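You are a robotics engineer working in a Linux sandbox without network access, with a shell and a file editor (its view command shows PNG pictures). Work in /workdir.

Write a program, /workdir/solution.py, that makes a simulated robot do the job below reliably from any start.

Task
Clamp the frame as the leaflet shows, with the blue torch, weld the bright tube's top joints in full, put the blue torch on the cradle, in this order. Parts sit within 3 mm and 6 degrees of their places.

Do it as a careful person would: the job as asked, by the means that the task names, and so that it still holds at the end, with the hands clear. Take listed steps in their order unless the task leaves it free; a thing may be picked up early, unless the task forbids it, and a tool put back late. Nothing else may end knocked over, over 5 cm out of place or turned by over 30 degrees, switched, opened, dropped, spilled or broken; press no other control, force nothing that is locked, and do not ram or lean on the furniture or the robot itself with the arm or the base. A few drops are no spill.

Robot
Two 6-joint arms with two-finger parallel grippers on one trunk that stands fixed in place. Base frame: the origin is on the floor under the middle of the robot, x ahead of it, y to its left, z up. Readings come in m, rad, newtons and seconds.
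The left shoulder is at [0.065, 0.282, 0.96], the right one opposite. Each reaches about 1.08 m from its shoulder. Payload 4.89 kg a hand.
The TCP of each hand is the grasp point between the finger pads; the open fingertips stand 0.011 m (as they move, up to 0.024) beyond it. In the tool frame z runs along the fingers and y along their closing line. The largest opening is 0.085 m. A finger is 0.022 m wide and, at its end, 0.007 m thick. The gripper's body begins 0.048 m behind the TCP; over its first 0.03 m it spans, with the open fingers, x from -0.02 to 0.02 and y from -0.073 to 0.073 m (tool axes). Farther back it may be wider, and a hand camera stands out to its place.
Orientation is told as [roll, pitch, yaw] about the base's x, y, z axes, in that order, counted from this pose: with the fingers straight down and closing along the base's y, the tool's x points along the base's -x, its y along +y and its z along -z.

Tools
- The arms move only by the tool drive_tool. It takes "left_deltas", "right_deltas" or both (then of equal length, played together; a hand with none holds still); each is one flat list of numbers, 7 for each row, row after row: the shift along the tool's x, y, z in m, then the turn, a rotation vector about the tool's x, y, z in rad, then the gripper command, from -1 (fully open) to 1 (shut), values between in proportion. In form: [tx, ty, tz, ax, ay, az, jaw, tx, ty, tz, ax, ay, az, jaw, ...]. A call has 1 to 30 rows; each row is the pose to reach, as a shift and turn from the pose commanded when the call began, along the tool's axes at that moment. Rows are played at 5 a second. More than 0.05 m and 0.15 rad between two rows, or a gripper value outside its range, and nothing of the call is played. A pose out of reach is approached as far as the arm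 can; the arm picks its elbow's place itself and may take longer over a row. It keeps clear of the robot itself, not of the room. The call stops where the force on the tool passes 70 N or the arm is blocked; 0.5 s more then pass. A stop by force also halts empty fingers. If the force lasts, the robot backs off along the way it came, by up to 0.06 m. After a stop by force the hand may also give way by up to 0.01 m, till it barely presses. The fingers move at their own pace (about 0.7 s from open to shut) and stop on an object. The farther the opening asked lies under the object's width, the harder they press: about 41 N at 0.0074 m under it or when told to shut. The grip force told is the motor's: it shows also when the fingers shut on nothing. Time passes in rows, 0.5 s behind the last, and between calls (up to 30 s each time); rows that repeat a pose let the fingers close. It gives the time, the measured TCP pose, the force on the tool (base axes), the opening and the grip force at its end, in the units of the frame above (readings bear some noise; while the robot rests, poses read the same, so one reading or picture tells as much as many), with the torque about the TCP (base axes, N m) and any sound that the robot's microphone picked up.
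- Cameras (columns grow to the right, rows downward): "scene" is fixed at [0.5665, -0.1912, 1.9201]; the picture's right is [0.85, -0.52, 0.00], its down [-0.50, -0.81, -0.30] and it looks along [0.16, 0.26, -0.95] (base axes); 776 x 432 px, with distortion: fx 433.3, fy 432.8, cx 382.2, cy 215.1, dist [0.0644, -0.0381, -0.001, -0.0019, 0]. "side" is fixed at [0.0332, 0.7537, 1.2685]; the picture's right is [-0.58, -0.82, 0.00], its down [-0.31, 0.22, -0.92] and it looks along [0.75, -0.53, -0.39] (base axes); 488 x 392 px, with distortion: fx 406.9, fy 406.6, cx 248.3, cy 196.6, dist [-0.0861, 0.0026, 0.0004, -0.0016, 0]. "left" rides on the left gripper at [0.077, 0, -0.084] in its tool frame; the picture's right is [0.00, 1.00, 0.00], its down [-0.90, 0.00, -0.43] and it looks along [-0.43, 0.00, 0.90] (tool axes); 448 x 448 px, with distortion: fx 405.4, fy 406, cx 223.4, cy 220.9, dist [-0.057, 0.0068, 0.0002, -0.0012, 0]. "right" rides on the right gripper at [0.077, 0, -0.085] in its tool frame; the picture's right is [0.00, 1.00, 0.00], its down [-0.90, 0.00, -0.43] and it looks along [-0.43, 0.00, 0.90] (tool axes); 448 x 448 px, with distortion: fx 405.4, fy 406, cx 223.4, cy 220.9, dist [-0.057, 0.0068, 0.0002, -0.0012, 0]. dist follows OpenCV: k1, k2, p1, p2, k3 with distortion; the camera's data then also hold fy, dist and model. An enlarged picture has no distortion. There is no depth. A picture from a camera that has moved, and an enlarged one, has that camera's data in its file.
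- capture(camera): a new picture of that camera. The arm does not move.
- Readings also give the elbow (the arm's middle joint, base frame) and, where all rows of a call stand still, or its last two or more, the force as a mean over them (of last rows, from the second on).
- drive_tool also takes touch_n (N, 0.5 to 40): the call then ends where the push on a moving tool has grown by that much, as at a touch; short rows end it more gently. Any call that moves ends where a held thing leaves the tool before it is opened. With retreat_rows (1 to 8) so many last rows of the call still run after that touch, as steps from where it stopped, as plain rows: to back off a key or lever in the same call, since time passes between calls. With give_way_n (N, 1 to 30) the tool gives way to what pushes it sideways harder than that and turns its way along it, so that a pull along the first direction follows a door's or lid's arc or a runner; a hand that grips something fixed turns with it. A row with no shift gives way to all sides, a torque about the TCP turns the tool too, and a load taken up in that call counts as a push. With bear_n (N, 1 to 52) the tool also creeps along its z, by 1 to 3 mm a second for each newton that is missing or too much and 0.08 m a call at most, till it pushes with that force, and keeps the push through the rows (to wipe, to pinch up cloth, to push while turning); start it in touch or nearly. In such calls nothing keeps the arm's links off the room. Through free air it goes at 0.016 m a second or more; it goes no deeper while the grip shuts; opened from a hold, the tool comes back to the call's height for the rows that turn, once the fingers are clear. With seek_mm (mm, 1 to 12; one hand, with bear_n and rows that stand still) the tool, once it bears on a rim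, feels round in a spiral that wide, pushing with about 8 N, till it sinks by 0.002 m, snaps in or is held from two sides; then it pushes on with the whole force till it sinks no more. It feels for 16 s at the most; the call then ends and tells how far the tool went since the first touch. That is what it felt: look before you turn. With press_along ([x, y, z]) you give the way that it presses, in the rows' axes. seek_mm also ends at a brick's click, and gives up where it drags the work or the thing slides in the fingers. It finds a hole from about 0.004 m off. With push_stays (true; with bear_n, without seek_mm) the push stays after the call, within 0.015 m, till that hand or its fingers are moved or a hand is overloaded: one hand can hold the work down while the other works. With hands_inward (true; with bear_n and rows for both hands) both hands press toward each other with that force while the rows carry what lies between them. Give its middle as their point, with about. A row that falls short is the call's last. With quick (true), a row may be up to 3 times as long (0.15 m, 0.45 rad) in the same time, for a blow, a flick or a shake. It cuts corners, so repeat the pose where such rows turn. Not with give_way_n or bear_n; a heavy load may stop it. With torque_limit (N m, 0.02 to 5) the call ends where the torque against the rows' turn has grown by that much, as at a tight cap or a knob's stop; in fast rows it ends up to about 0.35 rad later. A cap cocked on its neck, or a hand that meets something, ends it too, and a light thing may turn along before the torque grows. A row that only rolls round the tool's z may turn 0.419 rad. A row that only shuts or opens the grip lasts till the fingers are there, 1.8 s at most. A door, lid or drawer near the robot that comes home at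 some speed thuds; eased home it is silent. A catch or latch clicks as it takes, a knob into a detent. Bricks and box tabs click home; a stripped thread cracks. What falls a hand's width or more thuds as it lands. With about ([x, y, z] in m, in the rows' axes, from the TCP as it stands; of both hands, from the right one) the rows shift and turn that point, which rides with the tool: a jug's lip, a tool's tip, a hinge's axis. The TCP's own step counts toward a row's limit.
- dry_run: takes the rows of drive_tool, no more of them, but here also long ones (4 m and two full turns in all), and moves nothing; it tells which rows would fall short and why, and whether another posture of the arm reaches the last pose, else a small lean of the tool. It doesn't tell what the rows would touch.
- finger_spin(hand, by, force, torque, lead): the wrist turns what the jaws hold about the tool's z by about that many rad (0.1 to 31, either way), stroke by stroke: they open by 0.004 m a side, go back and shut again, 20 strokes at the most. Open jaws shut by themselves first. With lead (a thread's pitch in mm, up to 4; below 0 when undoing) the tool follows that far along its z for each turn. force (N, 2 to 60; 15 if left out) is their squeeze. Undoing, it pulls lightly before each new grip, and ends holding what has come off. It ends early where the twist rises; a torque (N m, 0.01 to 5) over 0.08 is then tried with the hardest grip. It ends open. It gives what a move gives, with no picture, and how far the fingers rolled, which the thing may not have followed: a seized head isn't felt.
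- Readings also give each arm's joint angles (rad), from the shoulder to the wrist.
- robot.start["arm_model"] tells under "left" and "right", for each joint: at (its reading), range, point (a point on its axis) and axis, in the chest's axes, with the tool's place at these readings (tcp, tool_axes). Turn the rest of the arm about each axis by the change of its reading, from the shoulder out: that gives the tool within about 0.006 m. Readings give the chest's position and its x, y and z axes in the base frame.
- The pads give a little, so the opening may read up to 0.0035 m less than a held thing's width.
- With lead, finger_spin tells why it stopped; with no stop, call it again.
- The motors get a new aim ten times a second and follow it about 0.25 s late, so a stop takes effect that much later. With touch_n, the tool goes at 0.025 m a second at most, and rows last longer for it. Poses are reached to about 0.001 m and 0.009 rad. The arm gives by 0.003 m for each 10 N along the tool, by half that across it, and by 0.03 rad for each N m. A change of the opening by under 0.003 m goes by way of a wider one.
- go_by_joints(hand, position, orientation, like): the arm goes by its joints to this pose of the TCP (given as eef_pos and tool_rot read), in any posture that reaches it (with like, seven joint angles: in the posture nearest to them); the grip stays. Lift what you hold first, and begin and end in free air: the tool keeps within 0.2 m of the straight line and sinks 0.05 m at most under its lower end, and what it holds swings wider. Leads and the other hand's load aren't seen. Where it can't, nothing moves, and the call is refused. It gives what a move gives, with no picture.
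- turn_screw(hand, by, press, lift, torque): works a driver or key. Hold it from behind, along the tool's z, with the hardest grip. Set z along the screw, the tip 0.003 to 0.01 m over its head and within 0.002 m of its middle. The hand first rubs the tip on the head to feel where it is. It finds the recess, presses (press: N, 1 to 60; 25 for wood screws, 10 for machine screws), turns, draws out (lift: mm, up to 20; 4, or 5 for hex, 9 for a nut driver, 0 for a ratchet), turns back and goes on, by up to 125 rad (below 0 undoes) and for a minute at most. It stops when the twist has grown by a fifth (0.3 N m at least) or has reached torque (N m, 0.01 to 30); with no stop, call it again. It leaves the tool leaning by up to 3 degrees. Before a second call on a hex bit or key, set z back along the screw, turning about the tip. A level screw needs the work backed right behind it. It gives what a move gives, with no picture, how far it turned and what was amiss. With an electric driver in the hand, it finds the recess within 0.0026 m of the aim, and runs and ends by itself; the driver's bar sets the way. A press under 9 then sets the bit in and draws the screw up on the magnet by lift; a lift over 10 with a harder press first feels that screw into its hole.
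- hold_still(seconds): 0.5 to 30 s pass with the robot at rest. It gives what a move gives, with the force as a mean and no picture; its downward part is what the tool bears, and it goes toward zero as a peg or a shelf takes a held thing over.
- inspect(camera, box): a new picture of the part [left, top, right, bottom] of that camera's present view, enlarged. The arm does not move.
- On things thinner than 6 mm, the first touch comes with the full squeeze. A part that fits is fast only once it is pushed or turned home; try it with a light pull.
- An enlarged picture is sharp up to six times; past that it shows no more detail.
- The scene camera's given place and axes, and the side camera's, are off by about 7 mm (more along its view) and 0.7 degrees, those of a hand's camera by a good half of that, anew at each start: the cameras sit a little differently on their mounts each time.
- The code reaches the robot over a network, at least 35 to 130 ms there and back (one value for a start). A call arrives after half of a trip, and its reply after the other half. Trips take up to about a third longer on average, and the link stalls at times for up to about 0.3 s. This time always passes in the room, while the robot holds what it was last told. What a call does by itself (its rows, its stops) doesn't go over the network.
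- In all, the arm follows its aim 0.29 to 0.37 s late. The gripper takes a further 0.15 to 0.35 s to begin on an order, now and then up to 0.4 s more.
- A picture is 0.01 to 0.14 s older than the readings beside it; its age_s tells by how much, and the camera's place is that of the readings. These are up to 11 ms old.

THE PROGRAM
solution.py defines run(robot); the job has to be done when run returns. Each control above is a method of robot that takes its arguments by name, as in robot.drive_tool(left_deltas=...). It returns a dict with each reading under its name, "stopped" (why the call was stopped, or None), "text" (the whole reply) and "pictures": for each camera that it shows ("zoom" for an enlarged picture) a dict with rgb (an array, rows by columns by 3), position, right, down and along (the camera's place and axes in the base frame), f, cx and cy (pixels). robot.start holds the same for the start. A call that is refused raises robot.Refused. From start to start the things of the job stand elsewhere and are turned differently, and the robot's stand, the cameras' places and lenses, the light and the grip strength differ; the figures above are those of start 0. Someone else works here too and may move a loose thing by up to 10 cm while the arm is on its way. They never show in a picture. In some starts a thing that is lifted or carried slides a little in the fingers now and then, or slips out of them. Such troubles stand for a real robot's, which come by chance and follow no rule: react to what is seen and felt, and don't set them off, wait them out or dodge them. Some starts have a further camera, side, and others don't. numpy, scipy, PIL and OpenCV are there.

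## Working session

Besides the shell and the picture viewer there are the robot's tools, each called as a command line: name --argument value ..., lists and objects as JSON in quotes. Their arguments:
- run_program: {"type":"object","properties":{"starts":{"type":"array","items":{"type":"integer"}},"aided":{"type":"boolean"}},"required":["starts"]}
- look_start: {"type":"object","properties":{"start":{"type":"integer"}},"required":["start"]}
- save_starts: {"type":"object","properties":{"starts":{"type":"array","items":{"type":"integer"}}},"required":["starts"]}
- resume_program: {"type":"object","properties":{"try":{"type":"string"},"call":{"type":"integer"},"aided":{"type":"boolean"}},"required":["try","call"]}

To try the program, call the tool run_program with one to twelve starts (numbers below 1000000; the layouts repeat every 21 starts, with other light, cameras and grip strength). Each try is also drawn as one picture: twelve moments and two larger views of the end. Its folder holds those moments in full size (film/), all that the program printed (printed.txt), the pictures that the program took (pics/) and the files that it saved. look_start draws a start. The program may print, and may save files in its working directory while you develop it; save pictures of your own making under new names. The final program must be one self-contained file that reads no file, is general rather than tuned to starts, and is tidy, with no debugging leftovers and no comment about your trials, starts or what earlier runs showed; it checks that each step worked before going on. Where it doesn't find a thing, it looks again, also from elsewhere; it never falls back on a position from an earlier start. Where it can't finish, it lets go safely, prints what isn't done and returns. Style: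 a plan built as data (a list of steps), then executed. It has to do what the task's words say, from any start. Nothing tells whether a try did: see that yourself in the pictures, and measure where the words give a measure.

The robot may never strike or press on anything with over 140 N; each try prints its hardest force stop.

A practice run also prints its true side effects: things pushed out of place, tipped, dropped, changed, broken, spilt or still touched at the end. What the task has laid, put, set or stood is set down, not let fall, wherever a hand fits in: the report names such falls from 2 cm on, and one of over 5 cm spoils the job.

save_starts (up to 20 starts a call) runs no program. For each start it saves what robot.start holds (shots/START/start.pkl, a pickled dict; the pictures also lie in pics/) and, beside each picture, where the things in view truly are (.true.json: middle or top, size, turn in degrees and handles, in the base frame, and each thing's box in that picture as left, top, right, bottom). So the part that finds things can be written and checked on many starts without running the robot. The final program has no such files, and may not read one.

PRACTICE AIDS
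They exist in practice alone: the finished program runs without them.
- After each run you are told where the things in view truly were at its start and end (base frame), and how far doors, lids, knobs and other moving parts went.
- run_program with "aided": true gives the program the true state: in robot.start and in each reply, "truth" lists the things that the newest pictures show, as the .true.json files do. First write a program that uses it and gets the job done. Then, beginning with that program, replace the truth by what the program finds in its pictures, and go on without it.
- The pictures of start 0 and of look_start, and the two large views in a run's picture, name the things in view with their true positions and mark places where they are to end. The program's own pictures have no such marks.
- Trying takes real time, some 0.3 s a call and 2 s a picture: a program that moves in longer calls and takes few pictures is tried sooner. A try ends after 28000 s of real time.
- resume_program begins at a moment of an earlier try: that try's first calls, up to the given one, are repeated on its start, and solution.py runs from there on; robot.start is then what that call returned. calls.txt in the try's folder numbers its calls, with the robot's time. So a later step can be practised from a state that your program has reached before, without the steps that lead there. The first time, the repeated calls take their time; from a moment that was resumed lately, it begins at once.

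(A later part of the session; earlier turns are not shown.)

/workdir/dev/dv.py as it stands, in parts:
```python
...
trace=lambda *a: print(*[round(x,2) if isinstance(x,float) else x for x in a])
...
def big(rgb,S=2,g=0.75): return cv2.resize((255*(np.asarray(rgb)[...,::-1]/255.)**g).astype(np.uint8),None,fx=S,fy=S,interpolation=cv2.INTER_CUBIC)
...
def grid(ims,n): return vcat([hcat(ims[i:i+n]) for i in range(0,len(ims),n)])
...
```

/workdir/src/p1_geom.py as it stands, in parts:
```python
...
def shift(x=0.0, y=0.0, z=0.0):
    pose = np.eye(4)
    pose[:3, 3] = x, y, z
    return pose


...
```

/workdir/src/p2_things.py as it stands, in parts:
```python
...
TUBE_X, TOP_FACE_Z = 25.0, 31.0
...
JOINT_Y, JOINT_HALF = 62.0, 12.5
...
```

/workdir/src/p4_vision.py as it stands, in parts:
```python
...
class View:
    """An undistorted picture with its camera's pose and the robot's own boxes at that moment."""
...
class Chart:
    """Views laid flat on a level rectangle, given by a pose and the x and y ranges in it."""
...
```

```bash
cd /workdir && cat src/p5_robot.py src/p6_move.py src/p8_fit.py src/p8a_clamp.py
```

```text
# ------------------------------------------------------------------------------------------- robot

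ROWS = 30      # the most that a call takes


class Arms:
    """The robot's arms, in mm and degrees.

    Rows count from the pose last commanded. A free tool hangs a little off that pose, and this sag is made up for;
    so a hand's aim, where the tool is meant to be, is the commanded pose with the sag.
    """

    def __init__(self, robot):
        self.robot, self.readings = robot, robot.start
        self.aims = {hand: self.tool(hand) for hand in HANDS}
        self.sags = {hand: np.eye(4) for hand in HANDS}
        self.asked = {hand: FULL_OPENING for hand in HANDS}
        self.clicks = 0

    def tool(self, hand):
        pose = shift(*1000 * np.array(self.readings[hand + "_eef_pos"]))
        pose[:3, :3] = Rotation.from_euler("xyz", self.readings[hand + "_tool_rot"]).as_matrix() * (-1, 1, -1)
        return pose

    def shoulder(self, hand):
        return 1000 * np.add(self.readings["chest position"], self.robot.start["arm_model"][hand]["point"][0])

    def force(self, hand):
        return np.array(self.readings[hand + "_ft_force"])

    def opening(self, hand):
        return 1000 * self.readings[hand + "_opening"]

    def drive(self, tracks, **options):
        """Play a pose for each row and hand. Tells whether a touch ended it; any other stop is a setback."""
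        while any(tracks.values()):
            count = min(self._rows_for_a_call(hand, track) for hand, track in tracks.items())
            rows = {hand + "_deltas": [float(value) for pose in track[:count] for value in self._row(hand, pose)]
                    for hand, track in tracks.items()}
            self.readings = self.robot.drive_tool(**rows, **options)
            self.clicks += (self.readings.get("heard") or "").count("click")
            stop = self.readings["stopped"] or ("out of reach" in self.readings["text"] and "out of reach")
            for hand, track in tracks.items():
                self._follow(hand, None if stop else track[count - 1])
            if stop and "as much as was asked" in stop:
                return True
            if stop:
                raise Setback(stop)
            tracks = {hand: track[count:] for hand, track in tracks.items()}
        return False

    def _rows_for_a_call(self, hand, track):
        """Rows give their turn from the call's start, so a call stays under half a turn."""
        return len(list(itertools.takewhile(lambda pose: apart(self.aims[hand], pose)[1] < 165, track[:ROWS])))

    def _row(self, hand, pose):
        six = untwist(self.sags[hand] @ inv(self.aims[hand]) @ pose @ inv(self.sags[hand]))
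        return *six[:3] / 1000, *np.radians(six[3:]), 1 - 2 * self.asked[hand] / FULL_OPENING

    def _follow(self, hand, aim):
        """Note a hand's new aim; after a stop there is none, and the commanded pose is the measured one."""
        if aim is None:
            self.aims[hand], self.sags[hand] = self.tool(hand), np.eye(4)
            return
        free = norm(self.force(hand)[:2]) < 2.5 and self.force(hand)[2] < 2
        trace(*(("   off aim", hand, untwist(inv(aim) @ self.tool(hand)), untwist(self.sags[hand]), self.force(hand), self.readings["t"]) if apart(aim, self.tool(hand))[0] > OFF_AIM else ()))
        more = twist(0.7 * free * untwist(inv(aim) @ self.tool(hand)))
        self.aims[hand], self.sags[hand] = aim @ more, self.sags[hand] @ more

    def glide(self, hand, stops, step=15.0, **options):
        """Go through poses in straight lines, pausing at each."""
        legs = [straight(a, b, step, step / 3) for a, b in zip([self.aims[hand], *stops], stops)]
        return self.drive({hand: [pose for leg in legs for pose in leg + leg[-1:]]}, **options)

    def grip(self, hand, opening):
        self.asked[hand] = float(np.clip(opening, 0, FULL_OPENING))
        self.drive({hand: [self.aims[hand]] * 3})


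class Cameras:
    """The hands' cameras and the one overhead, with their mounts as far as they are calibrated."""

    def __init__(self, robot, arms):
        self.robot, self.arms = robot, arms
        self.lenses = {name: robot.start["pictures"][name] for name in (*HANDS, "scene")}
        given = {name: frame(1000 * np.array(lens["position"]), lens["along"], lens["right"])
                 for name, lens in self.lenses.items()}
        self.mounts = {name: inv(self.carrier(name)) @ pose for name, pose in given.items()}

    def carrier(self, name):
        return self.arms.tool(name) if name in HANDS else np.eye(4)

    def view(self, name, body, points=None, margin=0.0):
        """A new picture, enlarged so that it just holds the points with a margin round them."""
        lens, pose = self.lenses[name], self.carrier(name) @ self.mounts[name]
        size = np.array(np.shape(lens["rgb"])[1::-1])
        middle, half = size / 2, size / 2
        if points is not None:
            local = apply(inv(pose), points)
            depths = np.maximum(local[:, 2:], 20)
            pixels = lens["f"] * local[:, :2] / depths + (lens["cx"], lens["cy"])
            half = size * np.clip(((np.ptp(pixels, axis=0) / 2 + margin * lens["f"] / depths.mean()) / size).max(), 1 / 12, 0.5)
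            middle = np.clip((pixels.min(0) + pixels.max(0)) / 2, half, size - half)
        window = np.r_[middle - half, middle + half].round().astype(int).tolist()
        return View(self.robot.inspect(camera=name, box=window)["pictures"]["zoom"], pose, body)


# ------------------------------------------------------------------------------- moving and looking

class Mover:
    """Moves the hands through the cell, clear of all that is known to be in it, and points their cameras."""

    def __init__(self, robot):
        self.arms = Arms(robot)
        self.cameras = Cameras(robot, self.arms)
        self.cell = Cell({hand: self.arms.shoulder(hand) for hand in HANDS})
        self.loads = dict.fromkeys(HANDS)

    def riding(self, hand):
        """The boxes of a hand and of its load, in the tool frame."""
        boxes, load = hand_boxes(np.clip(self.arms.opening(hand), 0, FULL_OPENING)), self.loads[hand]
        return boxes if load is None else np.concatenate([boxes, load.boxes()])

    def limb(self, hand):
        tool = self.arms.tool(hand)
        return np.concatenate([tool @ self.riding(hand), self.cell.posture(hand, tool).boxes()])

    def obstacles(self, hand, but=None):
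        return np.concatenate([self.cell.obstacles(but), grown(self.limb(OTHER[hand]), 4)])

    def try_travel(self, hand, goal):
        """Go to a tool pose by a free way, if there is one."""
        cell, start, load = self.cell, self.arms.aims[hand], self.loads[hand]
        boxes, obstacles = self.riding(hand), self.obstacles(hand)
        way_out, way_in = ([end, *(cell.way_out(hand, end, boxes, obstacles, or_stay=True) or [])] for end in (start, goal))
        way = cell.route(hand, way_out[-1], way_in[-1], boxes, obstacles, load and load.pose)
        if way is None:
            return False
        self.arms.glide(hand, way_out[1:])
        track = []
        for a, b in zip(way, way[1:]):
            roomy = cell.room(hand, cell.leg(hand, a, b, 20), boxes, obstacles, -5).min() > 11
            leg = cell.leg(hand, a, b, 22 if not roomy else 32 if load else 44)
            track += [*leg, leg[-1], leg[-1]]
        self.arms.drive({hand: track[:-1]})
        self.arms.glide(hand, way_in[-2::-1] if way_in[1:] else [], 10)
        return True

    def travel(self, hand, goal):
        if not self.try_travel(hand, goal):
            raise Setback(f"no free way for the {hand} hand")

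    def parking(self, hand):
        return frame(self.cell.shoulders[hand] + (340, SIDE[hand] * 130, 90), -UP, (-1, 0, 0))

    def park(self, *hands):
        """Take hands out of the way of the work and of the camera overhead."""
        away = [hand for hand in hands if apart(self.arms.aims[hand], self.parking(hand))[0] > 10]
        for hand in [hand for hand in away if not self.try_travel(hand, self.parking(hand))]:
            self.travel(hand, self.parking(hand))

    def view(self, camera, points=None, margin=0.0):
        tools = {hand: self.arms.tool(hand) for hand in HANDS}
        body = [np.concatenate([tool @ hand_boxes(self.arms.opening(hand)), self.cell.posture(hand, tool).boxes()])
                for hand, tool in tools.items()]
        return self.cameras.view(camera, np.concatenate(body), points, margin)

    def vantage(self, hand, points, distances, earlier=(), but=None, roll=None):
        """Bring a hand's camera to where it sees the points from another side than the earlier views did."""
        mount, target, start = self.cameras.mounts[hand], points.mean(0), self.arms.aims[hand]
        blockers = np.concatenate([self.cell.obstacles(but), self.limb(OTHER[hand])])
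        blockers = blockers[~inside(points, blockers).any(1)]
        tools, costs = self.cell.viewpoints(hand, mount, points, distances, self.riding(hand), self.obstacles(hand), blockers)
        for view in earlier:
            cosines = unit((tools @ mount)[:, :3, 3] - target) @ unit(view.eye - target)
            costs += np.maximum(45 - np.degrees(np.arccos(cosines.clip(-1, 1))), 0) / 7
        rolls = self.cell.posture(hand, tools).roll
        costs += norm(tools[:, :3, 3] - start[:3, 3], axis=1) / 500
        costs += np.abs(rolls - self.cell.posture(hand, start).roll) / 200 if roll is None else np.abs(rolls - roll) / 20
        return any(self.try_travel(hand, tool) for tool in tools[np.argsort(costs)[:6]])


# ------------------------------------------------------------------------------- loading the fixture

IN_THE_PADS = (4, 0.5, 4, 0.7, 6, 0.7)      # the slack of a held part, in the tool's axes


class Fitter(Surveyor):
    """Takes the loose parts and seats them."""

    def seat(self, kind, place):
        """Bring a part to its place, by way of the table where no one grasp does it."""
        cell, goal = self.cell, self.cell.bench @ place
        for _ in range(5):
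            if any(np.allclose(part.pose, goal) for part in cell.fitted):
                return
            self.survey()
            parts = sorted((part for part in cell.loose if part.kind is kind), key=lambda part: cell.effort(part, goal))
            if not parts:
                raise Setback(f"no loose {kind.name} is in sight")
            for part in parts:
                self.examine(part)
                if self.accept(part, goal):
                    return
                transfer = cell.next_transfer(part, part.pose, goal)
                if transfer:
                    break
            else:
                self.slide_free(parts, goal)
                continue
            trace("  transfer", transfer.hand, "final" if transfer.final else "stage", round(transfer.cost, 1), transfer.width, transfer.opening, untwist(transfer.grasp))
            self.pick(part, transfer)
            part = self.put(transfer.hand, transfer.target, transfer.final)
            if transfer.final and self.check(part, goal):
                return
        raise Setback(f"the {kind.name} does not get to its place")

    def check_frame(self, seats):
        """Look at the fitted bars once more, and seat again any that has been pushed from its place."""
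        self.park(*HANDS)
        for part in [part for part in self.cell.fitted if part.kind is not NEST]:
            if self.has_moved(part, self.view("scene", part.corners(), 25)):
                self.cell.fitted.remove(part)
                self.cell.loose.append(Part(part.kind, part.pose, 2.0))
        for kind, place in seats:
            self.seat(kind, place)

    def accept(self, part, goal):
        """Count a part as fitted if it sits in its place."""
        if not any(np.all(np.less(apart(part.pose @ symmetry, goal), (2.2, 4))) for symmetry in part.kind.symmetries):
            return False
        self.cell.loose.remove(part)
        self.cell.fitted.append(Part(part.kind, goal))
        return True

    def check(self, part, goal):
        views = [self.view(hand, part.corners(), 20) for hand in HANDS if norm(self.arms.aims[hand][:3, 3] - part.centre) < 450]
        found = fit(views, part.kind.shape, goal, self.blockers(part), (1.5, 1.5, 1.5, 0.2, 1, 1), goal)
        trace("  check", round(found.support, 2), round(found.length), untwist(inv(part.pose) @ found.pose))
        part.pose = found.pose
        return found.support > 0.45 and self.accept(part, goal)

    def slide_free(self, parts, goal):
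        """Drag or push one of the parts over the table to where a hand can lift it."""
        cell, arms = self.cell, self.arms
        for part in parts:
            slide = cell.slide(part, goal)
            if slide:
                hand, opening, way_in, tools, end = slide
                trace("  slide", hand, opening, untwist(inv(cell.bench) @ part.pose), untwist(inv(cell.bench) @ end), untwist(inv(part.pose) @ way_in[-1]))
                self.approach(hand, opening, way_in, part)
                cell.loose.remove(part)
                arms.grip(hand, 0)
                blocked = arms.drive({hand: tools + tools[-1:]}, touch_n=20)
                trace("  slid over", blocked, arms.opening(hand), arms.force(hand))
                arms.grip(hand, opening)
                arms.glide(hand, [shift(*4 * unit((tools[0] - tools[-1])[:3, 3])) @ arms.aims[hand]])
                cell.loose.append(Part(part.kind, part.pose if blocked else end, 3.0))
                if blocked:
                    raise Setback(f"the {part.kind.name} does not slide")
                return
        raise Setback(f"no hand can take a {parts[0].kind.name}")

    def approach(self, hand, opening, way_in, part=None):
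        """Go in gently; where it is for a loose part, after a last look that this is still there."""
        self.park(OTHER[hand])
        self.arms.grip(hand, opening)
        self.travel(hand, way_in[0])
        if part and self.has_moved(part, self.view(hand, part.corners(), 15)):
            self.cell.loose.remove(part)
            raise Setback(f"the {part.kind.name} has moved")
        if self.arms.glide(hand, way_in[1:], 5, touch_n=8):
            self.arms.glide(hand, way_in[:1], 8)
            raise Setback("the hand met something on its way in")

    def pick(self, part, transfer):
        hand, arms = transfer.hand, self.arms
        way_in, way_out = self.cell.pick_ways(part, transfer)
        self.approach(hand, transfer.opening, [*way_in, transfer.source @ transfer.grasp], part)
        arms.grip(hand, 0)
        trace("  grip", arms.opening(hand), arms.force(hand), arms.readings[hand + "_wrist_torque"], untwist(inv(transfer.source @ transfer.grasp) @ arms.tool(hand)))
        self.cell.loose.remove(part)
        if not -3.5 < arms.opening(hand) - transfer.width < 4:
            arms.grip(hand, transfer.opening)
            arms.glide(hand, way_in[::-1])
            raise Setback(f"the fingers did not close well on the {part.kind.name}")
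        self.loads[hand] = Part(part.kind, inv(transfer.grasp))
        if arms.glide(hand, way_out[:1], 4, touch_n=25):
            raise Setback(f"the {part.kind.name} does not come up")
        arms.glide(hand, way_out[1:])

    def measure_load(self, hand, helped):
        """See how a part sits in the fingers, with the other hand's camera too if it is to be helped."""
        load = self.loads[hand]
        for _ in range(2):
            held = Part(load.kind, self.arms.tool(hand) @ load.pose)
            views = [self.view(hand, held.corners(), 15)]
            if helped and self.vantage(OTHER[hand], held.corners(), load.kind.ranges, views):
                views.append(self.view(OTHER[hand], held.corners(), 35))
            tool = self.arms.tool(hand)
            found = max((method(views, load.kind.shape, held.pose, self.blockers(), IN_THE_PADS, tool) for method in (fit, search)),
                        key=lambda found: found.support)
            trace("  load", len(views), round(found.support, 2), round(found.length), untwist(inv(tool) @ found.pose @ inv(load.pose)), found.spread)
            if found.support > 0.42:
                load.pose = inv(tool) @ found.pose
                if load.kind is TORCH:      # flat pads hold it midway between them and square to their closing line
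                    load.pose = frame(*(load.pose[:3, column] * (1, 0, 1) for column in (3, 2, 0)))
                return
        raise Setback(f"the {load.kind.name} is not seen in the fingers")

    def hover(self, hand, target):
        """Hold the load over a target; tells whether that can be done as it sits in the fingers."""
        tool = target @ inv(self.loads[hand].pose)
        way = self.cell.place_way(hand, tool, self.riding(hand), self.obstacles(hand), 0.0)
        if way is None:
            return False
        if np.any(np.greater(apart(self.arms.aims[hand], way[-1]), (14, 12))):
            if not self.try_travel(hand, way[0]):
                return False
            way = way[1:]
        if way:
            self.arms.glide(hand, way[-1:] if len(way) > 2 else way)
        return True

    def put(self, hand, target, precisely):
        """Set the load down at the target and let go of it."""
        arms, load = self.arms, self.loads[hand]
        for _ in range(3):
            if not self.hover(hand, target):
                break
            self.measure_load(hand, precisely)
            if not self.hover(hand, target):
                break
            tool = target @ inv(load.pose)
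            if self.lower(hand, tool, load.kind.entry) < (1.5 if precisely and load.kind is not TORCH else 5):
                return self.release(hand)
            arms.glide(hand, [shift(z=HOVER) @ tool])
        raise Setback(f"the {load.kind.name} cannot be put in its place as it is held")

    def lower(self, hand, tool, entry):
        """Go down till the load bears, and tell how far short of the tool pose that is."""
        arms = self.arms
        arms.glide(hand, [shift(z=entry) @ tool], 6)
        trace("  above", untwist(arms.tool(hand) @ inv(tool))[3:], arms.tool(hand)[:3, 3] - tool[:3, 3], arms.force(hand))
        touched = arms.glide(hand, [shift(z=-6) @ tool], 3, touch_n=9)
        trace("  lowered", touched, untwist(arms.tool(hand) @ inv(tool))[3:], arms.tool(hand)[:3, 3] - tool[:3, 3], arms.force(hand), arms.readings[hand + "_wrist_torque"])
        if not touched:
            arms.glide(hand, [arms.tool(hand)])
        return arms.tool(hand)[2, 3] - tool[2, 3]

    def release(self, hand):
        arms, load = self.arms, self.loads[hand]
        part = Part(load.kind, arms.tool(hand) @ load.pose, 0.5)
        self.loads[hand] = None
        self.cell.loose.append(part)
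        arms.grip(hand, arms.opening(hand) + RELEASE_PLAY)
        arms.glide(hand, [shift(z=HOVER) @ arms.aims[hand]], 8)
        return part

    def put_aside(self, hand):
        """Set the load down at a free place that suits the way it is held."""
        cell, load = self.cell, self.loads[hand]
        self.park(OTHER[hand])
        for rest in load.kind.rests:
            places, room = cell.resting_places(load, rest)
            places = np.concatenate([places @ symmetry for symmetry in load.kind.symmetries])
            tools = places @ inv(load.pose)
            costs = (cell.ease(hand, tools) - np.tile(room, len(load.kind.symmetries)) / 25
                     + norm(tools[:, :3, 3] - self.arms.aims[hand][:3, 3], axis=1) / 300
                     + np.abs(cell.posture(hand, tools).roll) / 200)
            for index in np.argsort(costs)[:60:5]:
                if np.isfinite(costs[index]) and self.hover(hand, places[index]):
                    self.lower(hand, shift(z=-8) @ tools[index], HOVER)
                    self.release(hand)
                    return
        raise Setback(f"no place to put the {load.kind.name} down")

    def free_hands(self):
        """Forget a load that has slipped out, and put down one that an earlier attempt left in a hand; keep the torch."""
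        for hand, load in self.loads.items():
            if load and self.arms.opening(hand) < 2:
                self.loads[hand] = None
            elif load and load.kind is not TORCH:
                self.put_aside(hand)


# ------------------------------------------------------------------------------------------- clamps

class Clamper(Fitter):
    """Shuts the toggle clamps."""

    def see_lever(self, side):
        """Measure how far a lever leans by the middle of its red handle, from overhead or else from close by."""
        cell, leans = self.cell, np.arange(LEVER_SHUT - 8, LEVER_OPEN + 8, 0.5)
        swing = np.array([apply(cell.bench @ lever_pose(side, lean), LEVER_HANDLE) for lean in leans])
        self.park(*HANDS)
        for camera in ("scene", *HANDS):
            if camera == "scene" or self.vantage(camera, swing[::10], (300, 360)):
                view = self.view(camera, swing, 45)
                scale = view.pixel_size(swing.mean(0))
                for pixels in patches(view.image, RED)[:3]:
                    misses = norm(view.project(swing) - pixels.mean(0), axis=1) * scale
                    trace("   lever", side, camera, len(pixels) * scale ** 2, misses.min(), leans[misses.argmin()])
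                    if len(pixels) * scale ** 2 > 120 and misses.min() < 7:
                        cell.levers[side] = leans[misses.argmin()]
                        return cell.levers[side]
        raise Setback("the lever is not in sight")

    def clamp(self, side):
        """Take a lever by its handle and swing it over till it is seen to stay upright; it clicks as it latches."""
        cell, arms, clicks = self.cell, self.arms, self.arms.clicks
        for _ in range(3):
            lean = self.see_lever(side)
            if lean < LEVER_SHUT + (12 if arms.clicks > clicks else 4):
                cell.levers[side] = LEVER_SHUT
                return
            way = cell.lever_way(side)
            if way is None:
                raise Setback("no hand can swing the lever")
            hand, grasp, way_in = way
            self.approach(hand, LEVER_OPENING, way_in)
            arms.grip(hand, 0)
            trace("  lever grip", hand, untwist(grasp), arms.opening(hand), arms.force(hand))
            try:
                swing = [cell.bench @ lever_pose(side, passing) @ grasp for passing in np.linspace(lean, LEVER_SHUT - 2.5, 28)]
                arms.drive({hand: swing[1:] + swing[-1:] * 2}, touch_n=40)
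                trace("  swung", arms.force(hand), arms.clicks)
            finally:
                cell.levers[side] = -untwist(inv(cell.bench @ lever_pose(side, 0)) @ arms.tool(hand) @ inv(grasp))[3]
                arms.grip(hand, LEVER_OPENING)
        raise Setback("the clamp does not stay shut")
```

```bash
cd /workdir && cat dev/log.py dev/main.py && cat dev/dv.py && cat dev/t_bead.py && cat dev/t_show.py && cat dev/ed.py
```

```text
import pickle, time, traceback
np.set_printoptions(precision=2, suppress=True, linewidth=200)
import builtins
TRACE = []
def trace(*a): a and TRACE.append(" ".join(str(round(x, 2) if isinstance(x, float) else x) for x in a))
def print(*a): trace(*a); builtins.print(*a)
OFF_AIM = 1.8
LOG = []; TAG = [""]; TRUTH = {}
class Spy:
    "records truth and the time"
    def __init__(s, robot): s.r = robot; s.start = robot.start; s.Refused = robot.Refused; s.truth = robot.start.get("truth"); s.t = 0; s.calls = 0
    def __getattr__(s, name):
        def call(**kw):
            r = getattr(s.r, name)(**kw); s.calls += 1
            if r.get("truth"): s.truth = r["truth"]
            if "t" in r: s.t = r["t"]
            odd = [x for x in r["text"].split("\n") if not x.startswith(("left_", "right_", "t:", "chest")) and "joints allow" not in x and x.strip()]
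            if name != "inspect" and odd and not (len(odd) == 1 and "as much as was asked" in odd[0]): trace("   [%s t=%s]" % (name, s.t), " | ".join(odd)[:400])
            return r
        return call
_view = Mover.view
def view(self, camera, points=None, margin=0.0):
    v = _view(self, camera, points, margin)
    LOG.append(dict(tag=TAG[0], camera=camera, rgb=cv2.imencode(".png", v.image.astype(np.uint8))[1], f=v.focal, cx=v.centre[0] + .5, cy=v.centre[1] + .5, pose=v.pose, body=v.body,
                    truth=self.arms.robot.truth, tools={h: self.arms.tool(h) for h in HANDS}, openings={h: self.arms.opening(h) for h in HANDS}, bench=self.cell.bench, t=self.arms.robot.t,
                    loose=[(p.kind.name, p.pose, p.doubt) for p in self.cell.loose], fitted=[(p.kind.name, p.pose, p.doubt) for p in self.cell.fitted],
                    loads={h: p and (p.kind.name, p.pose) for h, p in self.loads.items()}, points=points, levers=dict(self.cell.levers)))
    v.number = len(LOG) - 1
    return v
Mover.view = view
def save_log(): open("trace.txt", "w").write("\n".join(TRACE) + "\n"); pickle.dump(LOG, open("log.pkl", "wb"))
def true_pose(t):
    T = shift(*np.array(t["centre"]) * 1000)
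    if t["name"] == "yellow nest": return T @ turn("z", t["yaw"] - 90) @ shift(-2.95, 0, -4.5), NEST
    return T @ shift(z=0.5) @ turn("z", t["yaw"]), BEAM if t["name"] == "dark beam" else TUBE


import base64, copy
STATES = {}
KINDS = {k.name: k for k in STOCK}
def snapshot(job):
    c = job.cell; P = lambda p: p and (p.kind.name, p.pose, p.doubt)
    return dict(shoulders=c.shoulders, bench=c.bench, leaflet=c.leaflet, levers=dict(c.levers), cradle=c.cradle, loose=[P(p) for p in c.loose], fitted=[P(p) for p in c.fitted],
                loads={h: P(p) for h, p in job.loads.items()}, aims=dict(job.arms.aims), sags=dict(job.arms.sags), clicks=job.arms.clicks, asked=dict(job.arms.asked), mounts=dict(job.cameras.mounts),
                lenses={n: dict(f=l["f"], cx=l["cx"], cy=l["cy"], rgb=np.zeros(np.shape(l["rgb"])[:2] + (0,))) for n, l in job.cameras.lenses.items()},
                readings={k: v for k, v in job.arms.readings.items() if k not in ("pictures", "truth")}, extra={k: copy.deepcopy(v) for k, v in vars(job).items() if k not in ("arms", "cameras", "cell", "loads")})
def restore(cls, robot, S):
    job = cls.__new__(cls); P = lambda p: p and Part(KINDS[p[0]], p[1], p[2])
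    job.arms = a = Arms.__new__(Arms); a.robot, a.readings, a.aims, a.asked = robot, S["readings"], S["aims"], S["asked"]
    a.clicks = S.get("clicks", 0); job.begun = set(); a.sags = S.get("sags") or {h: np.eye(4) for h in HANDS}
    job.cameras = k = Cameras.__new__(Cameras); k.robot, k.arms, k.lenses, k.mounts = robot, a, S["lenses"], S["mounts"]
    job.cell = c = Cell(S["shoulders"]); c.bench, c.leaflet, c.levers, c.cradle = (S[n] for n in ("bench", "leaflet", "levers", "cradle"))
    c.loose, c.fitted = [P(p) for p in S["loose"]], [P(p) for p in S["fitted"]]; job.loads = {h: P(p) for h, p in S["loads"].items()}
    if "torch" in S: c.cradle = c.bench @ shift(80, -370, 59) @ turn("z", 90); c.loose.append(Part(TORCH, c.cradle, 1.0))
    vars(job).update(S["extra"]); return job
def mark(job, n, tag):
    STATES[n] = dict(snapshot(job), calls=job.arms.robot.calls); TAG[0] = tag; trace("==", n, tag, "call", job.arms.robot.calls, "view", len(LOG), job.arms.robot.t)
JOB = [c for c in list(globals().values()) if isinstance(c, type) and issubclass(c, Mover)][-1]
def run(robot):
    spy = Spy(robot); t0 = time.time(); first = 0
    if "RESUMES" in globals():
        first, S = pickle.loads(base64.b64decode(min(RESUMES, key=lambda r: abs(r[0] - robot.start["t"]))[1])); job = restore(JOB, spy, S); spy.calls = S.get("calls", 0)
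    else: job = JOB(spy)
    try:
        if "experiment" in globals(): experiment(job)
        else:
          for number, step in list(enumerate(PLAN))[first:globals().get("LAST_STEP")]:
            STATES[number] = dict(snapshot(job), calls=spy.calls); TAG[0] = step[0]
            trace("== %d %s   call %d view %d t %.0f real %.0f" % (number, step[0], spy.calls, len(LOG), spy.t, time.time() - t0))
            if not carry_out(job, *step): print("NOT DONE"); break
          else: STATES[number + 1] = dict(snapshot(job), calls=spy.calls); print("== end   call %d t %.0f real %.0f" % (spy.calls, spy.t, time.time() - t0))
    except Exception:
        trace(traceback.format_exc()); builtins.print(traceback.format_exc()[-300:])
    save_log(); pickle.dump(STATES, open("states.pkl", "wb"))
"dev helpers: load modules, draw overlays"
import glob,json,time,sys,pickle
trace=lambda *a: print(*[round(x,2) if isinstance(x,float) else x for x in a])
for f in sorted(glob.glob('src/p[0-9]*_*.py')): exec(compile(open(f).read(),f,'exec'))
np.set_printoptions(precision=1,suppress=True,linewidth=200)
CUBE=np.array(list(itertools.product((-1,1),repeat=3)),float)
CE=[(i,j) for i in range(8) for j in range(i) if np.abs(CUBE[i]-CUBE[j]).sum()==2]
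def pj(pose,f,c,P):
    q=apply(inv(pose),P); return f*q[...,:2]/q[...,2:]+c,q[...,2]
def draw_boxes(im,pose,f,c,boxes,col=(0,255,0),S=2):
    for b in boxes:
        uv,z=pj(pose,f,c,apply(b,CUBE))
        if z.min()<10: continue
        uv=(uv+.5)*S-.5
        for i,j in CE: cv2.line(im,tuple((uv[i]*16).astype(int).tolist()),tuple((uv[j]*16).astype(int).tolist()),col,1,cv2.LINE_AA,4)
def big(rgb,S=2,g=0.75): return cv2.resize((255*(np.asarray(rgb)[...,::-1]/255.)**g).astype(np.uint8),None,fx=S,fy=S,interpolation=cv2.INTER_CUBIC)
def hcat(ims):
    h=max(i.shape[0] for i in ims); return np.hstack([np.pad(i,((0,h-i.shape[0]),(0,4),(0,0))) for i in ims])
def vcat(ims):
    w=max(i.shape[1] for i in ims); return np.vstack([np.pad(i,((0,4),(0,w-i.shape[1]),(0,0))) for i in ims])
def grid(ims,n): return vcat([hcat(ims[i:i+n]) for i in range(0,len(ims),n)])
HE9={'left':np.array([-0.8,-2.3,-2.3,*np.degrees([0.0033,-0.0013,-0.002])]),'right':np.array([-3.8,-0.3,5.2,*np.degrees([0.006,-0.0050,0.0005])])}
def picpose(c): return frame(np.array(c['position'])*1000,c['along'],c['right'])
def loadpic(path):
    c=json.load(open(path[:-4]+'.json')); c['rgb']=cv2.imread(path)[...,::-1].copy(); return c
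CAMERA_MOUNT = shift(77, 0, -84.3) @ turn("z", 90) @ turn("x", -25.5)
def loadlog(run):
    L=pickle.load(open(glob.glob(f'runs/{run}/log.pkl')[0],'rb'))
    for e in L:
        e['rgb']=cv2.imdecode(e['rgb'],1); e['view']=View(e,e['pose'],e['body'])
    return L
def true_pose(t):
    T = shift(*np.array(t["centre"]) * 1000)
    if t["name"] == "yellow nest": return T @ turn("z", t["yaw"] - 90) @ shift(-2.95, 0, -4.5), NEST
    return T @ shift(z=0.5) @ turn("z", t["yaw"]), BEAM if t["name"] == "dark beam" else TUBE
def truths(L):
    seen={}
    for e in L:
        for t in e["truth"] or []:
            if t["name"] in ("yellow nest", "dark beam", "bright tube"): seen[tuple(t["centre"])] = t
    return sorted(seen.values(),key=lambda t:t['centre'][1])
def draw_shape(im,view,shape,pose,S=2,col=(0,255,0),blockers=()):
    n,o,t=edge_runs(view,shape,pose,blockers)
    for p in ((view.project(apply(pose,shape.runs[n][:,::2].reshape(-1,3)))+.5)*S-.5): cv2.circle(im,tuple((p*16).astype(int).tolist()),10,col,-1,cv2.LINE_AA,4)
CRADLE_PLACE = shift(80, -370, 59) @ turn("z", 90)
def mkcell(bench):
    c=Cell({'left':np.array([60,420,960.]),'right':np.array([60,-420,960.])}); c.bench=bench; c.cradle=bench@CRADLE_PLACE; return c
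def mkjob(bench):
    j=Surveyor.__new__(Surveyor); j.cell=mkcell(bench); j.loads=dict.fromkeys(HANDS); return j
KINDS={k.name:k for k in STOCK}
class FakeArms(Arms):
    def __init__(s,tools,openings):
        s.aims=dict(tools); s.asked=dict(openings); s.readings={}; s.tracks=[]
    def tool(s,h): return s.aims[h]
    def opening(s,h): return s.asked[h]
    def force(s,h): return np.zeros(3)
    def drive(s,tracks,**o):
        for h,t in tracks.items():
            for k,(a,b) in enumerate(zip([s.aims[h],*t],t)):
                d,an=apart(a,b)
                if d>49 or an>8.4: print('LONG ROW',h,k,len(t),round(d),round(an,1))
            if len(t): s.aims[h]=t[-1]; s.tracks.append((h,t))
        return False
def job_at(run,n,base=None):
    L=loadlog(run); e=L[n]; S=pickle.load(open(f'runs/{base or run}/states.pkl','rb')); S=S[max(S)]
    j=JOBC.__new__(JOBC); j.cell=c=mkcell(e['bench']); c.leaflet=S['leaflet']; c.levers=e['levers']; c.shoulders=S['shoulders']
    c.loose=[Part(KINDS[k],p,d) for k,p,d in e['loose']]; c.fitted=[Part(KINDS[k],p,d) for k,p,d in e['fitted']]
    j.loads={h:l and Part(KINDS[l[0]],l[1]) for h,l in e['loads'].items()}; j.arms=FakeArms(e['tools'],e['openings'])
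    j.cameras=Cameras.__new__(Cameras); j.cameras.mounts=S['mounts']; return j,L
JOBC=[c for c in list(globals().values()) if isinstance(c,type) and issubclass(c,Mover)][-1]
"usage: t_bead.py run n:side,..."
exec(open('dev/dv.py').read())
L=loadlog(sys.argv[1]); ims=[]
for n,side in eval('['+sys.argv[2]+']'):
    e=L[n]; ch=Chart([e['view']],e['bench']@shift(TUBE_X,side*JOINT_Y,TOP_FACE_Z+.5),(-25,25),(-12,12),0.1)
    im=big(ch.image,1,.8)
    for x in range(-25,26,5): cv2.line(im,(250+10*x,0),(250+10*x,12),(0,255,0))
    for x in (-12.5,12.5): cv2.line(im,(int(250+10*x),20),(int(250+10*x),60),(0,0,255))
    cv2.line(im,(0,120),(40,120),(0,0,255))
    cv2.putText(im,f"{n} {e['camera']} side {side}",(4,230),0,.5,(0,255,255),1); ims.append(im)
cv2.imwrite('m1.png',grid(ims,3))
"usage: t_show.py run n,n,n [cols] [scale]"
exec(open('dev/dv.py').read())
L=loadlog(sys.argv[1]); ims=[]; S=float(sys.argv[4]) if len(sys.argv)>4 else 1
for n in eval('['+sys.argv[2]+']'):
    e=L[n]; im=big(e['rgb'],S,.75)
    for h,l in e['loads'].items():
        if l and len(sys.argv)<6: draw_shape(im,e['view'],KINDS[l[0]].shape,e['tools'][h]@l[1],S)
    cv2.putText(im,f"{n%len(L)} {e['camera']} t={e['t']}",(4,16),0,.5,(0,255,255),1); ims.append(im)
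cv2.imwrite('m1.png',grid(ims,int(sys.argv[3]) if len(sys.argv)>3 else 4))
def sub(f,a,b,n=1):
    f='/workdir/src/'+f.removesuffix('.py')+'.py' if '/' not in f else f
    s=open(f).read(); assert s.count(a)==n,(f,a,s.count(a)); open(f,'w').write(s.replace(a,b))
def cut(f,a,b,new=''):
    "replace from the start of a up to (not including) b; b=None: to the end"
    f='/workdir/src/'+f.removesuffix('.py')+'.py' if '/' not in f else f
    s=open(f).read(); assert s.count(a)==1,(f,a,s.count(a)); i=s.index(a); j=len(s) if b is None else s.index(b,i+1); open(f,'w').write(s[:i]+new+s[j:])
```

```bash
cd /workdir && for d in runs/025_*; do echo == $d; grep -E "nozzle|slid|passed|bead|  start|load . " $d/trace.txt | tail -n 22 | grep -vE "  load" | cut -c1-170; done 2>&1 | head -150
```

```text
== runs/025_start21
  nozzle 2 0.77 [-0.7  -0.01 -0.08 -0.38  0.53  0.31]
  slid 0 48 1452 1468
  start [-17.1   -1.2   11.98] -15.2 [ 0.    0.    0.    4.19 -7.25 59.9 ] [ 0.2 -0.1  1. ]
  slid 0 62 1200 1232
  passed 2 False
  bead 1 ([], np.False_) 118
  nozzle 2 0.76 [-0.07  0.78  0.1  -0.01  0.14  0.33]
  slid 0 12 1428 1422
  start [-15.71  -2.89  12.5 ] -15.2 [ 0.  0.  0.  0.  0. 60.] [ 0.7 -0.1  0.4]
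  slid 0 13 830 829
  passed 4 False
  bead -1 ([], np.False_) 126
== runs/025_start22
  nozzle 2 0.64 [-0.99  1.77 -0.42  0.39  0.46  0.31]
  slid 0 128 1301 1271
  start [-16.72  -0.16  11.85] -15.2 [ 0.    0.    0.    5.24 -6.82 74.87] [-0.3 -0.4 -0.1]
  slid 0 152 1494 1502
  passed 2 False
  bead 1 ([], np.False_) 138
  nozzle 2 0.68 [ 0.02 -0.16 -0.19 -0.3   0.07  0.29]
  slid 0 151 2382 2383
  start [-16.63  -2.59  12.34] -15.2 [ 0.  0.  0.  0.  0. 75.] [0.3 0.1 0.2]
  slid 0 112 1336 1378
  passed 4 False
  bead -1 ([], np.False_) 146
== runs/025_start23
  nozzle 2 0.72 [-0.51  1.91  0.38  0.79  0.28  0.12]
  slid 0 51 1216 1237
  start [-16.83  -0.54  11.45] -15.2 [ 0.    0.    0.    5.24 -6.82 74.87] [-0.5  0.7  1.5]
  slid 0 39 1239 1248
  passed 2 False
  bead 1 ([], np.False_) 122
  nozzle 2 0.67 [-0.09  1.34  0.08  0.37  0.26  0.4 ]
  slid 0 17 1179 1176
  start [-16.06  -3.76  11.55] -15.2 [ 0.  0.  0.  0.  0. 60.] [0.5 0.5 1.7]
  slid 0 24 1600 1600
  passed 4 False
  bead -1 ([], np.False_) 130
== runs/025_start24
  nozzle 2 0.71 [ 0.37 -0.01 -0.04 -0.56  0.15  0.41]
  slid 37 299 1049 864
  start [-17.77   1.5   11.15] -15.2 [ 0.    0.    0.   -7.85 -7.85 89.75] [ 0.1  0.4 -0.2]
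  slid 34 294 1049 839
  passed 2 False
  bead 1 ([], np.False_) 121
  nozzle 2 0.71 [ 0.04  0.01  0.1   0.04  0.27 -0.12]
  slid 63 378 1045 1045
weld the right joint: the torch has slid in the fingers
  nozzle 2 0.73 [ 0.16  0.28  0.07 -0.01  0.04  0.05]
  slid 0 144 1136 1060
  start [-15.97  -4.35  11.54] -15.2 [ 0.    0.    0.    6.28 -6.28 89.84] [-0.1  0.4 -0.8]
  slid 0 152 1136 1038
  passed 4 False
  bead -1 ([], np.False_) 135
== runs/025_start25
  slid 208 541 1437 1020
weld the right joint: the torch has slid in the fingers
  nozzle 2 0.67 [-0.29  0.71 -0.51  0.01  0.39  0.05]
  slid 233 607 1366 983
weld the right joint: the torch has slid in the fingers
  nozzle 2 0.64 [-0.02  0.66 -0.8  -0.18  0.42  0.28]
  slid 202 514 1372 1060
weld the right joint: the torch has slid in the fingers
  nozzle 2 0.65 [-0.08  0.93 -0.05 -0.    0.19  0.07]
  slid 231 567 1461 1096
weld the right joint: the torch has slid in the fingers
  nozzle 2 0.7 [-0.36  1.03 -0.27  0.16  0.31 -0.04]
  slid 256 566 1436 954
weld the right joint: the torch has slid in the fingers
  nozzle 2 0.62 [-0.4   0.12 -0.93 -0.43  0.52  0.33]
  slid 278 629 1348 1015
weld the right joint: the torch has slid in the fingers
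== runs/025_start26
  nozzle 2 0.72 [-0.1   1.2  -0.26  0.26  0.2   0.1 ]
  slid 0 103 1764 1753
  start [-16.23  -0.18  12.19] -15.2 [ 0.    0.    0.    5.24 -6.82 74.87] [ 0.9 -0.5  1.2]
  slid 0 131 1197 1194
  passed 2 False
  bead 1 ([], np.False_) 108
  nozzle 2 0.73 [-0.04  0.89  0.09  0.08  0.06  0.38]
  slid 0 75 2288 2289
  start [-17.08  -2.97  11.8 ] -15.2 [ 0.  0.  0.  0.  0. 75.] [0.7 1.  1.3]
  slid 0 63 2336 2351
  passed 4 False
  bead -1 ([], np.False_) 116
== runs/025_start27
  nozzle 2 0.7 [-0.36 -0.7   0.6  -0.68  0.45  0.31]
  slid 0 95 1357 1416
  start [-16.5   -0.75  11.29] -15.2 [ 0.    0.    0.    4.19 -7.25 59.9 ] [-0.1 -0.2  0.8]
  slid 0 97 1661 1700
  passed 2 False
  bead 1 ([], np.False_) 119
  nozzle 2 0.71 [-0.12 -0.06 -0.08 -0.4   0.37  0.33]
  slid 0 57 2150 2145
  start [-15.68  -3.57  11.51] -15.2 [ 0.  0.  0.  0.  0. 60.] [1.6 0.7 0.7]
  slid 0 127 2939 2864
  passed 4 False
  bead -1 ([], np.False_) 127
== runs/025_start28
  slid 46 260 1135 987
weld the left joint: the torch has slid in the fingers
  nozzle 2 0.66 [0.23 0.8  0.21 0.23 0.05 0.07]
  slid 136 434 1285 959
weld the left joint: the torch has slid in the fingers
  nozzle 2 0.66 [0.17 0.5  0.29 0.15 0.06 0.12]
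  slid 111 419 1232 959
weld the left joint: the torch has slid in the fingers
  nozzle 2 0.67 [-0.04  0.71  0.28  0.19  0.19  0.02]
  slid 155 458 1293 897
weld the left joint: the torch has slid in the fingers
  nozzle 2 0.63 [ 0.18  0.63  0.85  0.56  0.09 -0.15]
  slid 107 431 1212 975
weld the left joint: the torch has slid in the fingers
  nozzle 2 0.7 [ 0.1   0.47  0.59  0.44 -0.01 -0.11]
  slid 153 446 1270 944
weld the left joint: the torch has slid in the fingers
== runs/025_start29
  nozzle 2 0.72 [ 0.03  0.02  0.86  0.15 -0.15 -0.11]
  slid 0 142 1675 1719
  start [-15.79  -0.96  11.58] -15.2 [ 0.    0.    0.    5.24 -6.82 74.87] [0.  0.6 0.6]
  slid 0 119 1830 1861
  passed 2 False
  bead 1 ([], np.False_) 112
  nozzle 2 0.68 [ 0.34 -0.22  0.33 -0.23 -0.21  0.17]
  slid 0 92 1449 1475
  start [-15.04  -3.99  11.36] -15.2 [ 0.  0.  0.  0.  0. 75.] [0.8 0.8 1.5]
  slid 0 106 1865 1923
  passed 4 False
  bead -1 ([], np.False_) 120
== runs/025_start30
  nozzle 2 0.73 [-0.01  1.07  0.76  0.07  0.2   0.34]
  slid 0 80 1686 1700
  start [-16.7   -1.01  12.47] -15.2 [ 0.    0.    0.    4.19 -7.25 59.9 ] [0.1 0.9 0.6]
  slid 0 85 2397 2430
  passed 2 False
  bead 1 ([], np.False_) 114
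  nozzle 2 0.69 [0.34 1.44 0.23 0.26 0.13 0.34]
  slid 0 45 2502 2479
  start [-16.12  -4.33  10.99] -15.2 [ 0.  0.  0.  0.  0. 60.] [-0.6  2.   0.7]
  slid 0 42 2739 2729
  passed 4 False
  bead -1 ([], np.False_) 122
== runs/025_start4
  slid over False 0.0 [-0.4  0.9  0.3]
  slide left 41.0 [193.01 250.52 -19.65   0.    -0.02  93.72] [148.1  247.6  -19.65   0.01  -0.02 123.72] [  16.71   10.01   26.77   -2.84 -167.03   32.47]
  slid over False 27.1 [1.5 0.2 3.8]
  nozzle 2 0.81 [ 0.16  0.33  0.06  0.37  0.18 -0.42]
  slid 0 144 1243 1225
  start [-16.74  -0.39  12.03] -15.2 [ 0.    0.    0.    5.24 -6.82 74.87] [-0.1  0.9  0.7]
```

```bash
cd /workdir && grep -n "def torch_over" -A75 src/p3_plan.py; cat > dev/t_beads.py <<'E'
"usage: t_beads.py runprefix [skip] [count]: last bead view of each joint in each start"
exec(open('dev/dv.py').read())
import re
ims=[]
dirs=sorted(glob.glob(f'runs/{sys.argv[1]}_start*'),key=lambda d:int(d.split('start')[1]))
a=int(sys.argv[2]) if len(sys.argv)>2 else 0; b=int(sys.argv[3]) if len(sys.argv)>3 else 99
for d in dirs[a:a+b]:
    try: T=open(d+'/trace.txt').read()
    except FileNotFoundError: continue
    last={int(s):int(n) for s,n in re.findall(r'^  bead (-?1) .* (\d+)$',T,re.M)}
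    if not last: continue
    L=pickle.load(open(d+'/log.pkl','rb'))
    for side in (1,-1):
        if side not in last: ims.append(np.zeros((192,384,3),np.uint8)); continue
        e=L[last[side]]; e['rgb']=cv2.imdecode(e['rgb'],1); v=View(e,e['pose'],e['body'])
        ch=Chart([v],e['bench']@shift(TUBE_X,side*JOINT_Y,TOP_FACE_Z+.5),(-24,24),(-12,12),0.125)
        im=big(ch.image,1,.8)
        for x in (-12.5,12.5): cv2.line(im,(int(192+8*x),5),(int(192+8*x),45),(0,0,255))
        cv2.line(im,(0,96),(30,96),(0,0,255)); cv2.line(im,(354,96),(384,96),(0,0,255))
        cv2.putText(im,f"{d.split('_')[1]} {last[side]} side {side}",(4,186),0,.45,(0,255,255),1); ims.append(im)
cv2.imwrite('m1.png',grid(ims,4))
E
timeout 200 python3 dev/t_beads.py 025
```

```text
408:    def torch_over(self, side, stance, x, height):
409-        """The torch's pose with its nozzle at a height over a joint, x along it from its middle.
410-
411-        Toward the ends the way bends onto the beam, so that the wire stays on metal past the tube's edges.
412-        """
413-        aside = side * np.interp(abs(x), (8, 15), (0.4, 2.2))
414-        return self.bench @ joint_frame(side) @ shift(x, aside) @ stance @ shift(z=height) @ inv(WIRE)
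415-
416-    def presses(self, hand, torches, obstacles):
417-        """Tool poses, in the torch's frame, with the shut fingertips on the trigger; and their costs."""
418-        tools = inv(torches[0]) @ OUTLOOKS
419-        tools = tools[tools[:, 2, 2] < -0.6]
420-        tips = np.array([(x, y, fingertip(0)) for x in (-11, 11) for y in (-7, 7)]) @ tools[:, :3, :3].transpose(0, 2, 1)
421-        lowest = tips[..., 2].min(1, keepdims=True)
422-        weights = np.exp((lowest - tips[..., 2]) / 3)[..., None]
423-        tools[:, :3, 3] = TRIGGER - np.c_[(weights * tips[..., :2]).sum(1) / weights.sum(1), lowest]
424-        boxes = hand_boxes(0)
425-        room = np.min([self.room(hand, torch @ shift(z=height) @ tools, boxes, obstacles, 10)
426-                       for torch in torches for height in (-6, 25)], axis=0)
427-        free = (room > 8) & (clearance(shift(z=-5.5) @ tools[:, None] @ boxes, TORCH.boxes[[0, 2, 3]]) > 1)
428-        costs = 3 * (1 + tools[:, 2, 2]) - room / 8 + (self.posture(hand, torches[0] @ tools).roll / 200) ** 2
429-        return tools, np.where(free, costs, np.inf)
430-
431-    def weld_way(self, hand, load, side, but=None):
432-        """For a hand with the torch in it: a cost, how the nozzle stands over a joint and how the other hand clicks."""
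433-        boxes, obstacles = np.concatenate([hand_boxes(TORCH.widths[0]), load @ TORCH.boxes]), self.obstacles(but)
434-        best = (np.inf, None, None)
435-        for extra, stance in STANCES:
436-            torches = np.array([self.torch_over(side, stance, x, height) for x in (-18, 18) for height in (STANDOFF, AIMING_HEIGHT)])
437-            tools = torches @ inv(load)
438-            if extra - 2 < best[0] and self.room(hand, tools, boxes, obstacles, 10).min() > 5:
439-                holder = np.concatenate([tools[0] @ boxes[:HAND_BOXES], self.posture(hand, tools[0]).boxes()])
440-                presses, costs = self.presses(OTHER[hand], torches[:1], np.concatenate([obstacles, holder]))
441-                costs += np.where(self.posture(OTHER[hand], torches[:, None] @ presses).possible(10).all(0), extra, np.inf)
442-                best = min(best, (costs.min(), stance, presses[costs.argmin()]), key=lambda option: option[0])
443-        return best
444-
445-    def torch_transfer(self, torch):
446-        """The best way to take the torch so that both joints can be welded, or None."""
447-        options, sources = [], {skew: TORCH.rocked(torch.pose, skew) for skew in SQUARE + SLIGHT}
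448-        for hand in HANDS:
449-            costs = np.array([self.grasp_costs(hand, torch, source, PICK_PLAYS[:1])[0] + 2 * TORCH.skew_costs(skew) + TORCH.costs
450-                              for skew, source in sources.items()])
451-            for grasp, width, cost, source in zip(TORCH.grasps, TORCH.widths, costs.min(0), np.array([*sources.values()])[costs.argmin(0)]):
452-                for side in (-1, 1):
453-                    cost += self.weld_way(hand, inv(grasp), side, torch)[0] if cost < np.inf else 0
454-                if cost < np.inf:
455-                    options.append(Transfer(cost, hand, grasp, width, width + PICK_PLAYS[0], torch.pose, source, source))
456-        return next((transfer for transfer in sorted(options, key=lambda option: option.cost) if self.pick_ways(torch, transfer)), None)
457-
458-    def viewpoints(self, hand, mount, points, distances, boxes, obstacles, blockers):
459-        """Tool poses from which the hand's camera has the points in its middle, and a cost for each."""
460-        target = points.mean(0)
461-        cameras = np.tile(OUTLOOKS @ mount, (len(distances), 1, 1))
462-        tools, ranges = np.tile(OUTLOOKS, (len(distances), 1, 1)), np.repeat(distances, len(OUTLOOKS))
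463-        tools[:, :3, 3] = target - ranges[:, None] * cameras[:, :3, 2] - cameras[:, :3, 3]
464-        free = self.room(hand, tools, boxes, obstacles, 8) > 15
465-        tools, ranges = tools[free], ranges[free]
466-        covered = np.array([hidden(eye, points, blockers).mean() for eye in (tools @ mount)[:, :3, 3]])
467-        return tools, 8 * covered + 2 * (1 + tools[:, 2, 2]) + (self.posture(hand, tools).roll / 200) ** 2 + ranges / 150
468-
469-
470-OUTLOOKS = np.array([turn("z", toward) @ turn("y", lean) @ turn("z", yaw - toward) @ turn("x", 180)
471-                     for lean, toward in [(0, 0), *itertools.product((15, 30, 45, 60), range(0, 360, 30))]
472-                     for yaw in range(0, 360, 30)])
473-STANCES = sorted(((abs(yaw - 90) / 30 + abs(tilt) / 8 + abs(roll) / 5, turn("z", yaw) @ turn("y", tilt) @ turn("x", roll))
474-                  for yaw in range(15, 121, 15) for tilt, roll in ((0, 0), (-8, 0), (8, 0), (-15, 0), (15, 0), (0, -10), (0, 10))),
475-                 key=lambda option: option[0])
476-STANDOFF, AIMING_HEIGHT = 12.5, 42.0      # of the nozzle over a joint
477-PICK_PLAYS, RELEASE_PLAY = (16.0, 9.0, 6.0), 6.0      # by how much the fingers stand wider than a part
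478-HOVER, PUSH_GAP, REGRASP_COST = 32.0, 13.0, 2.5
```

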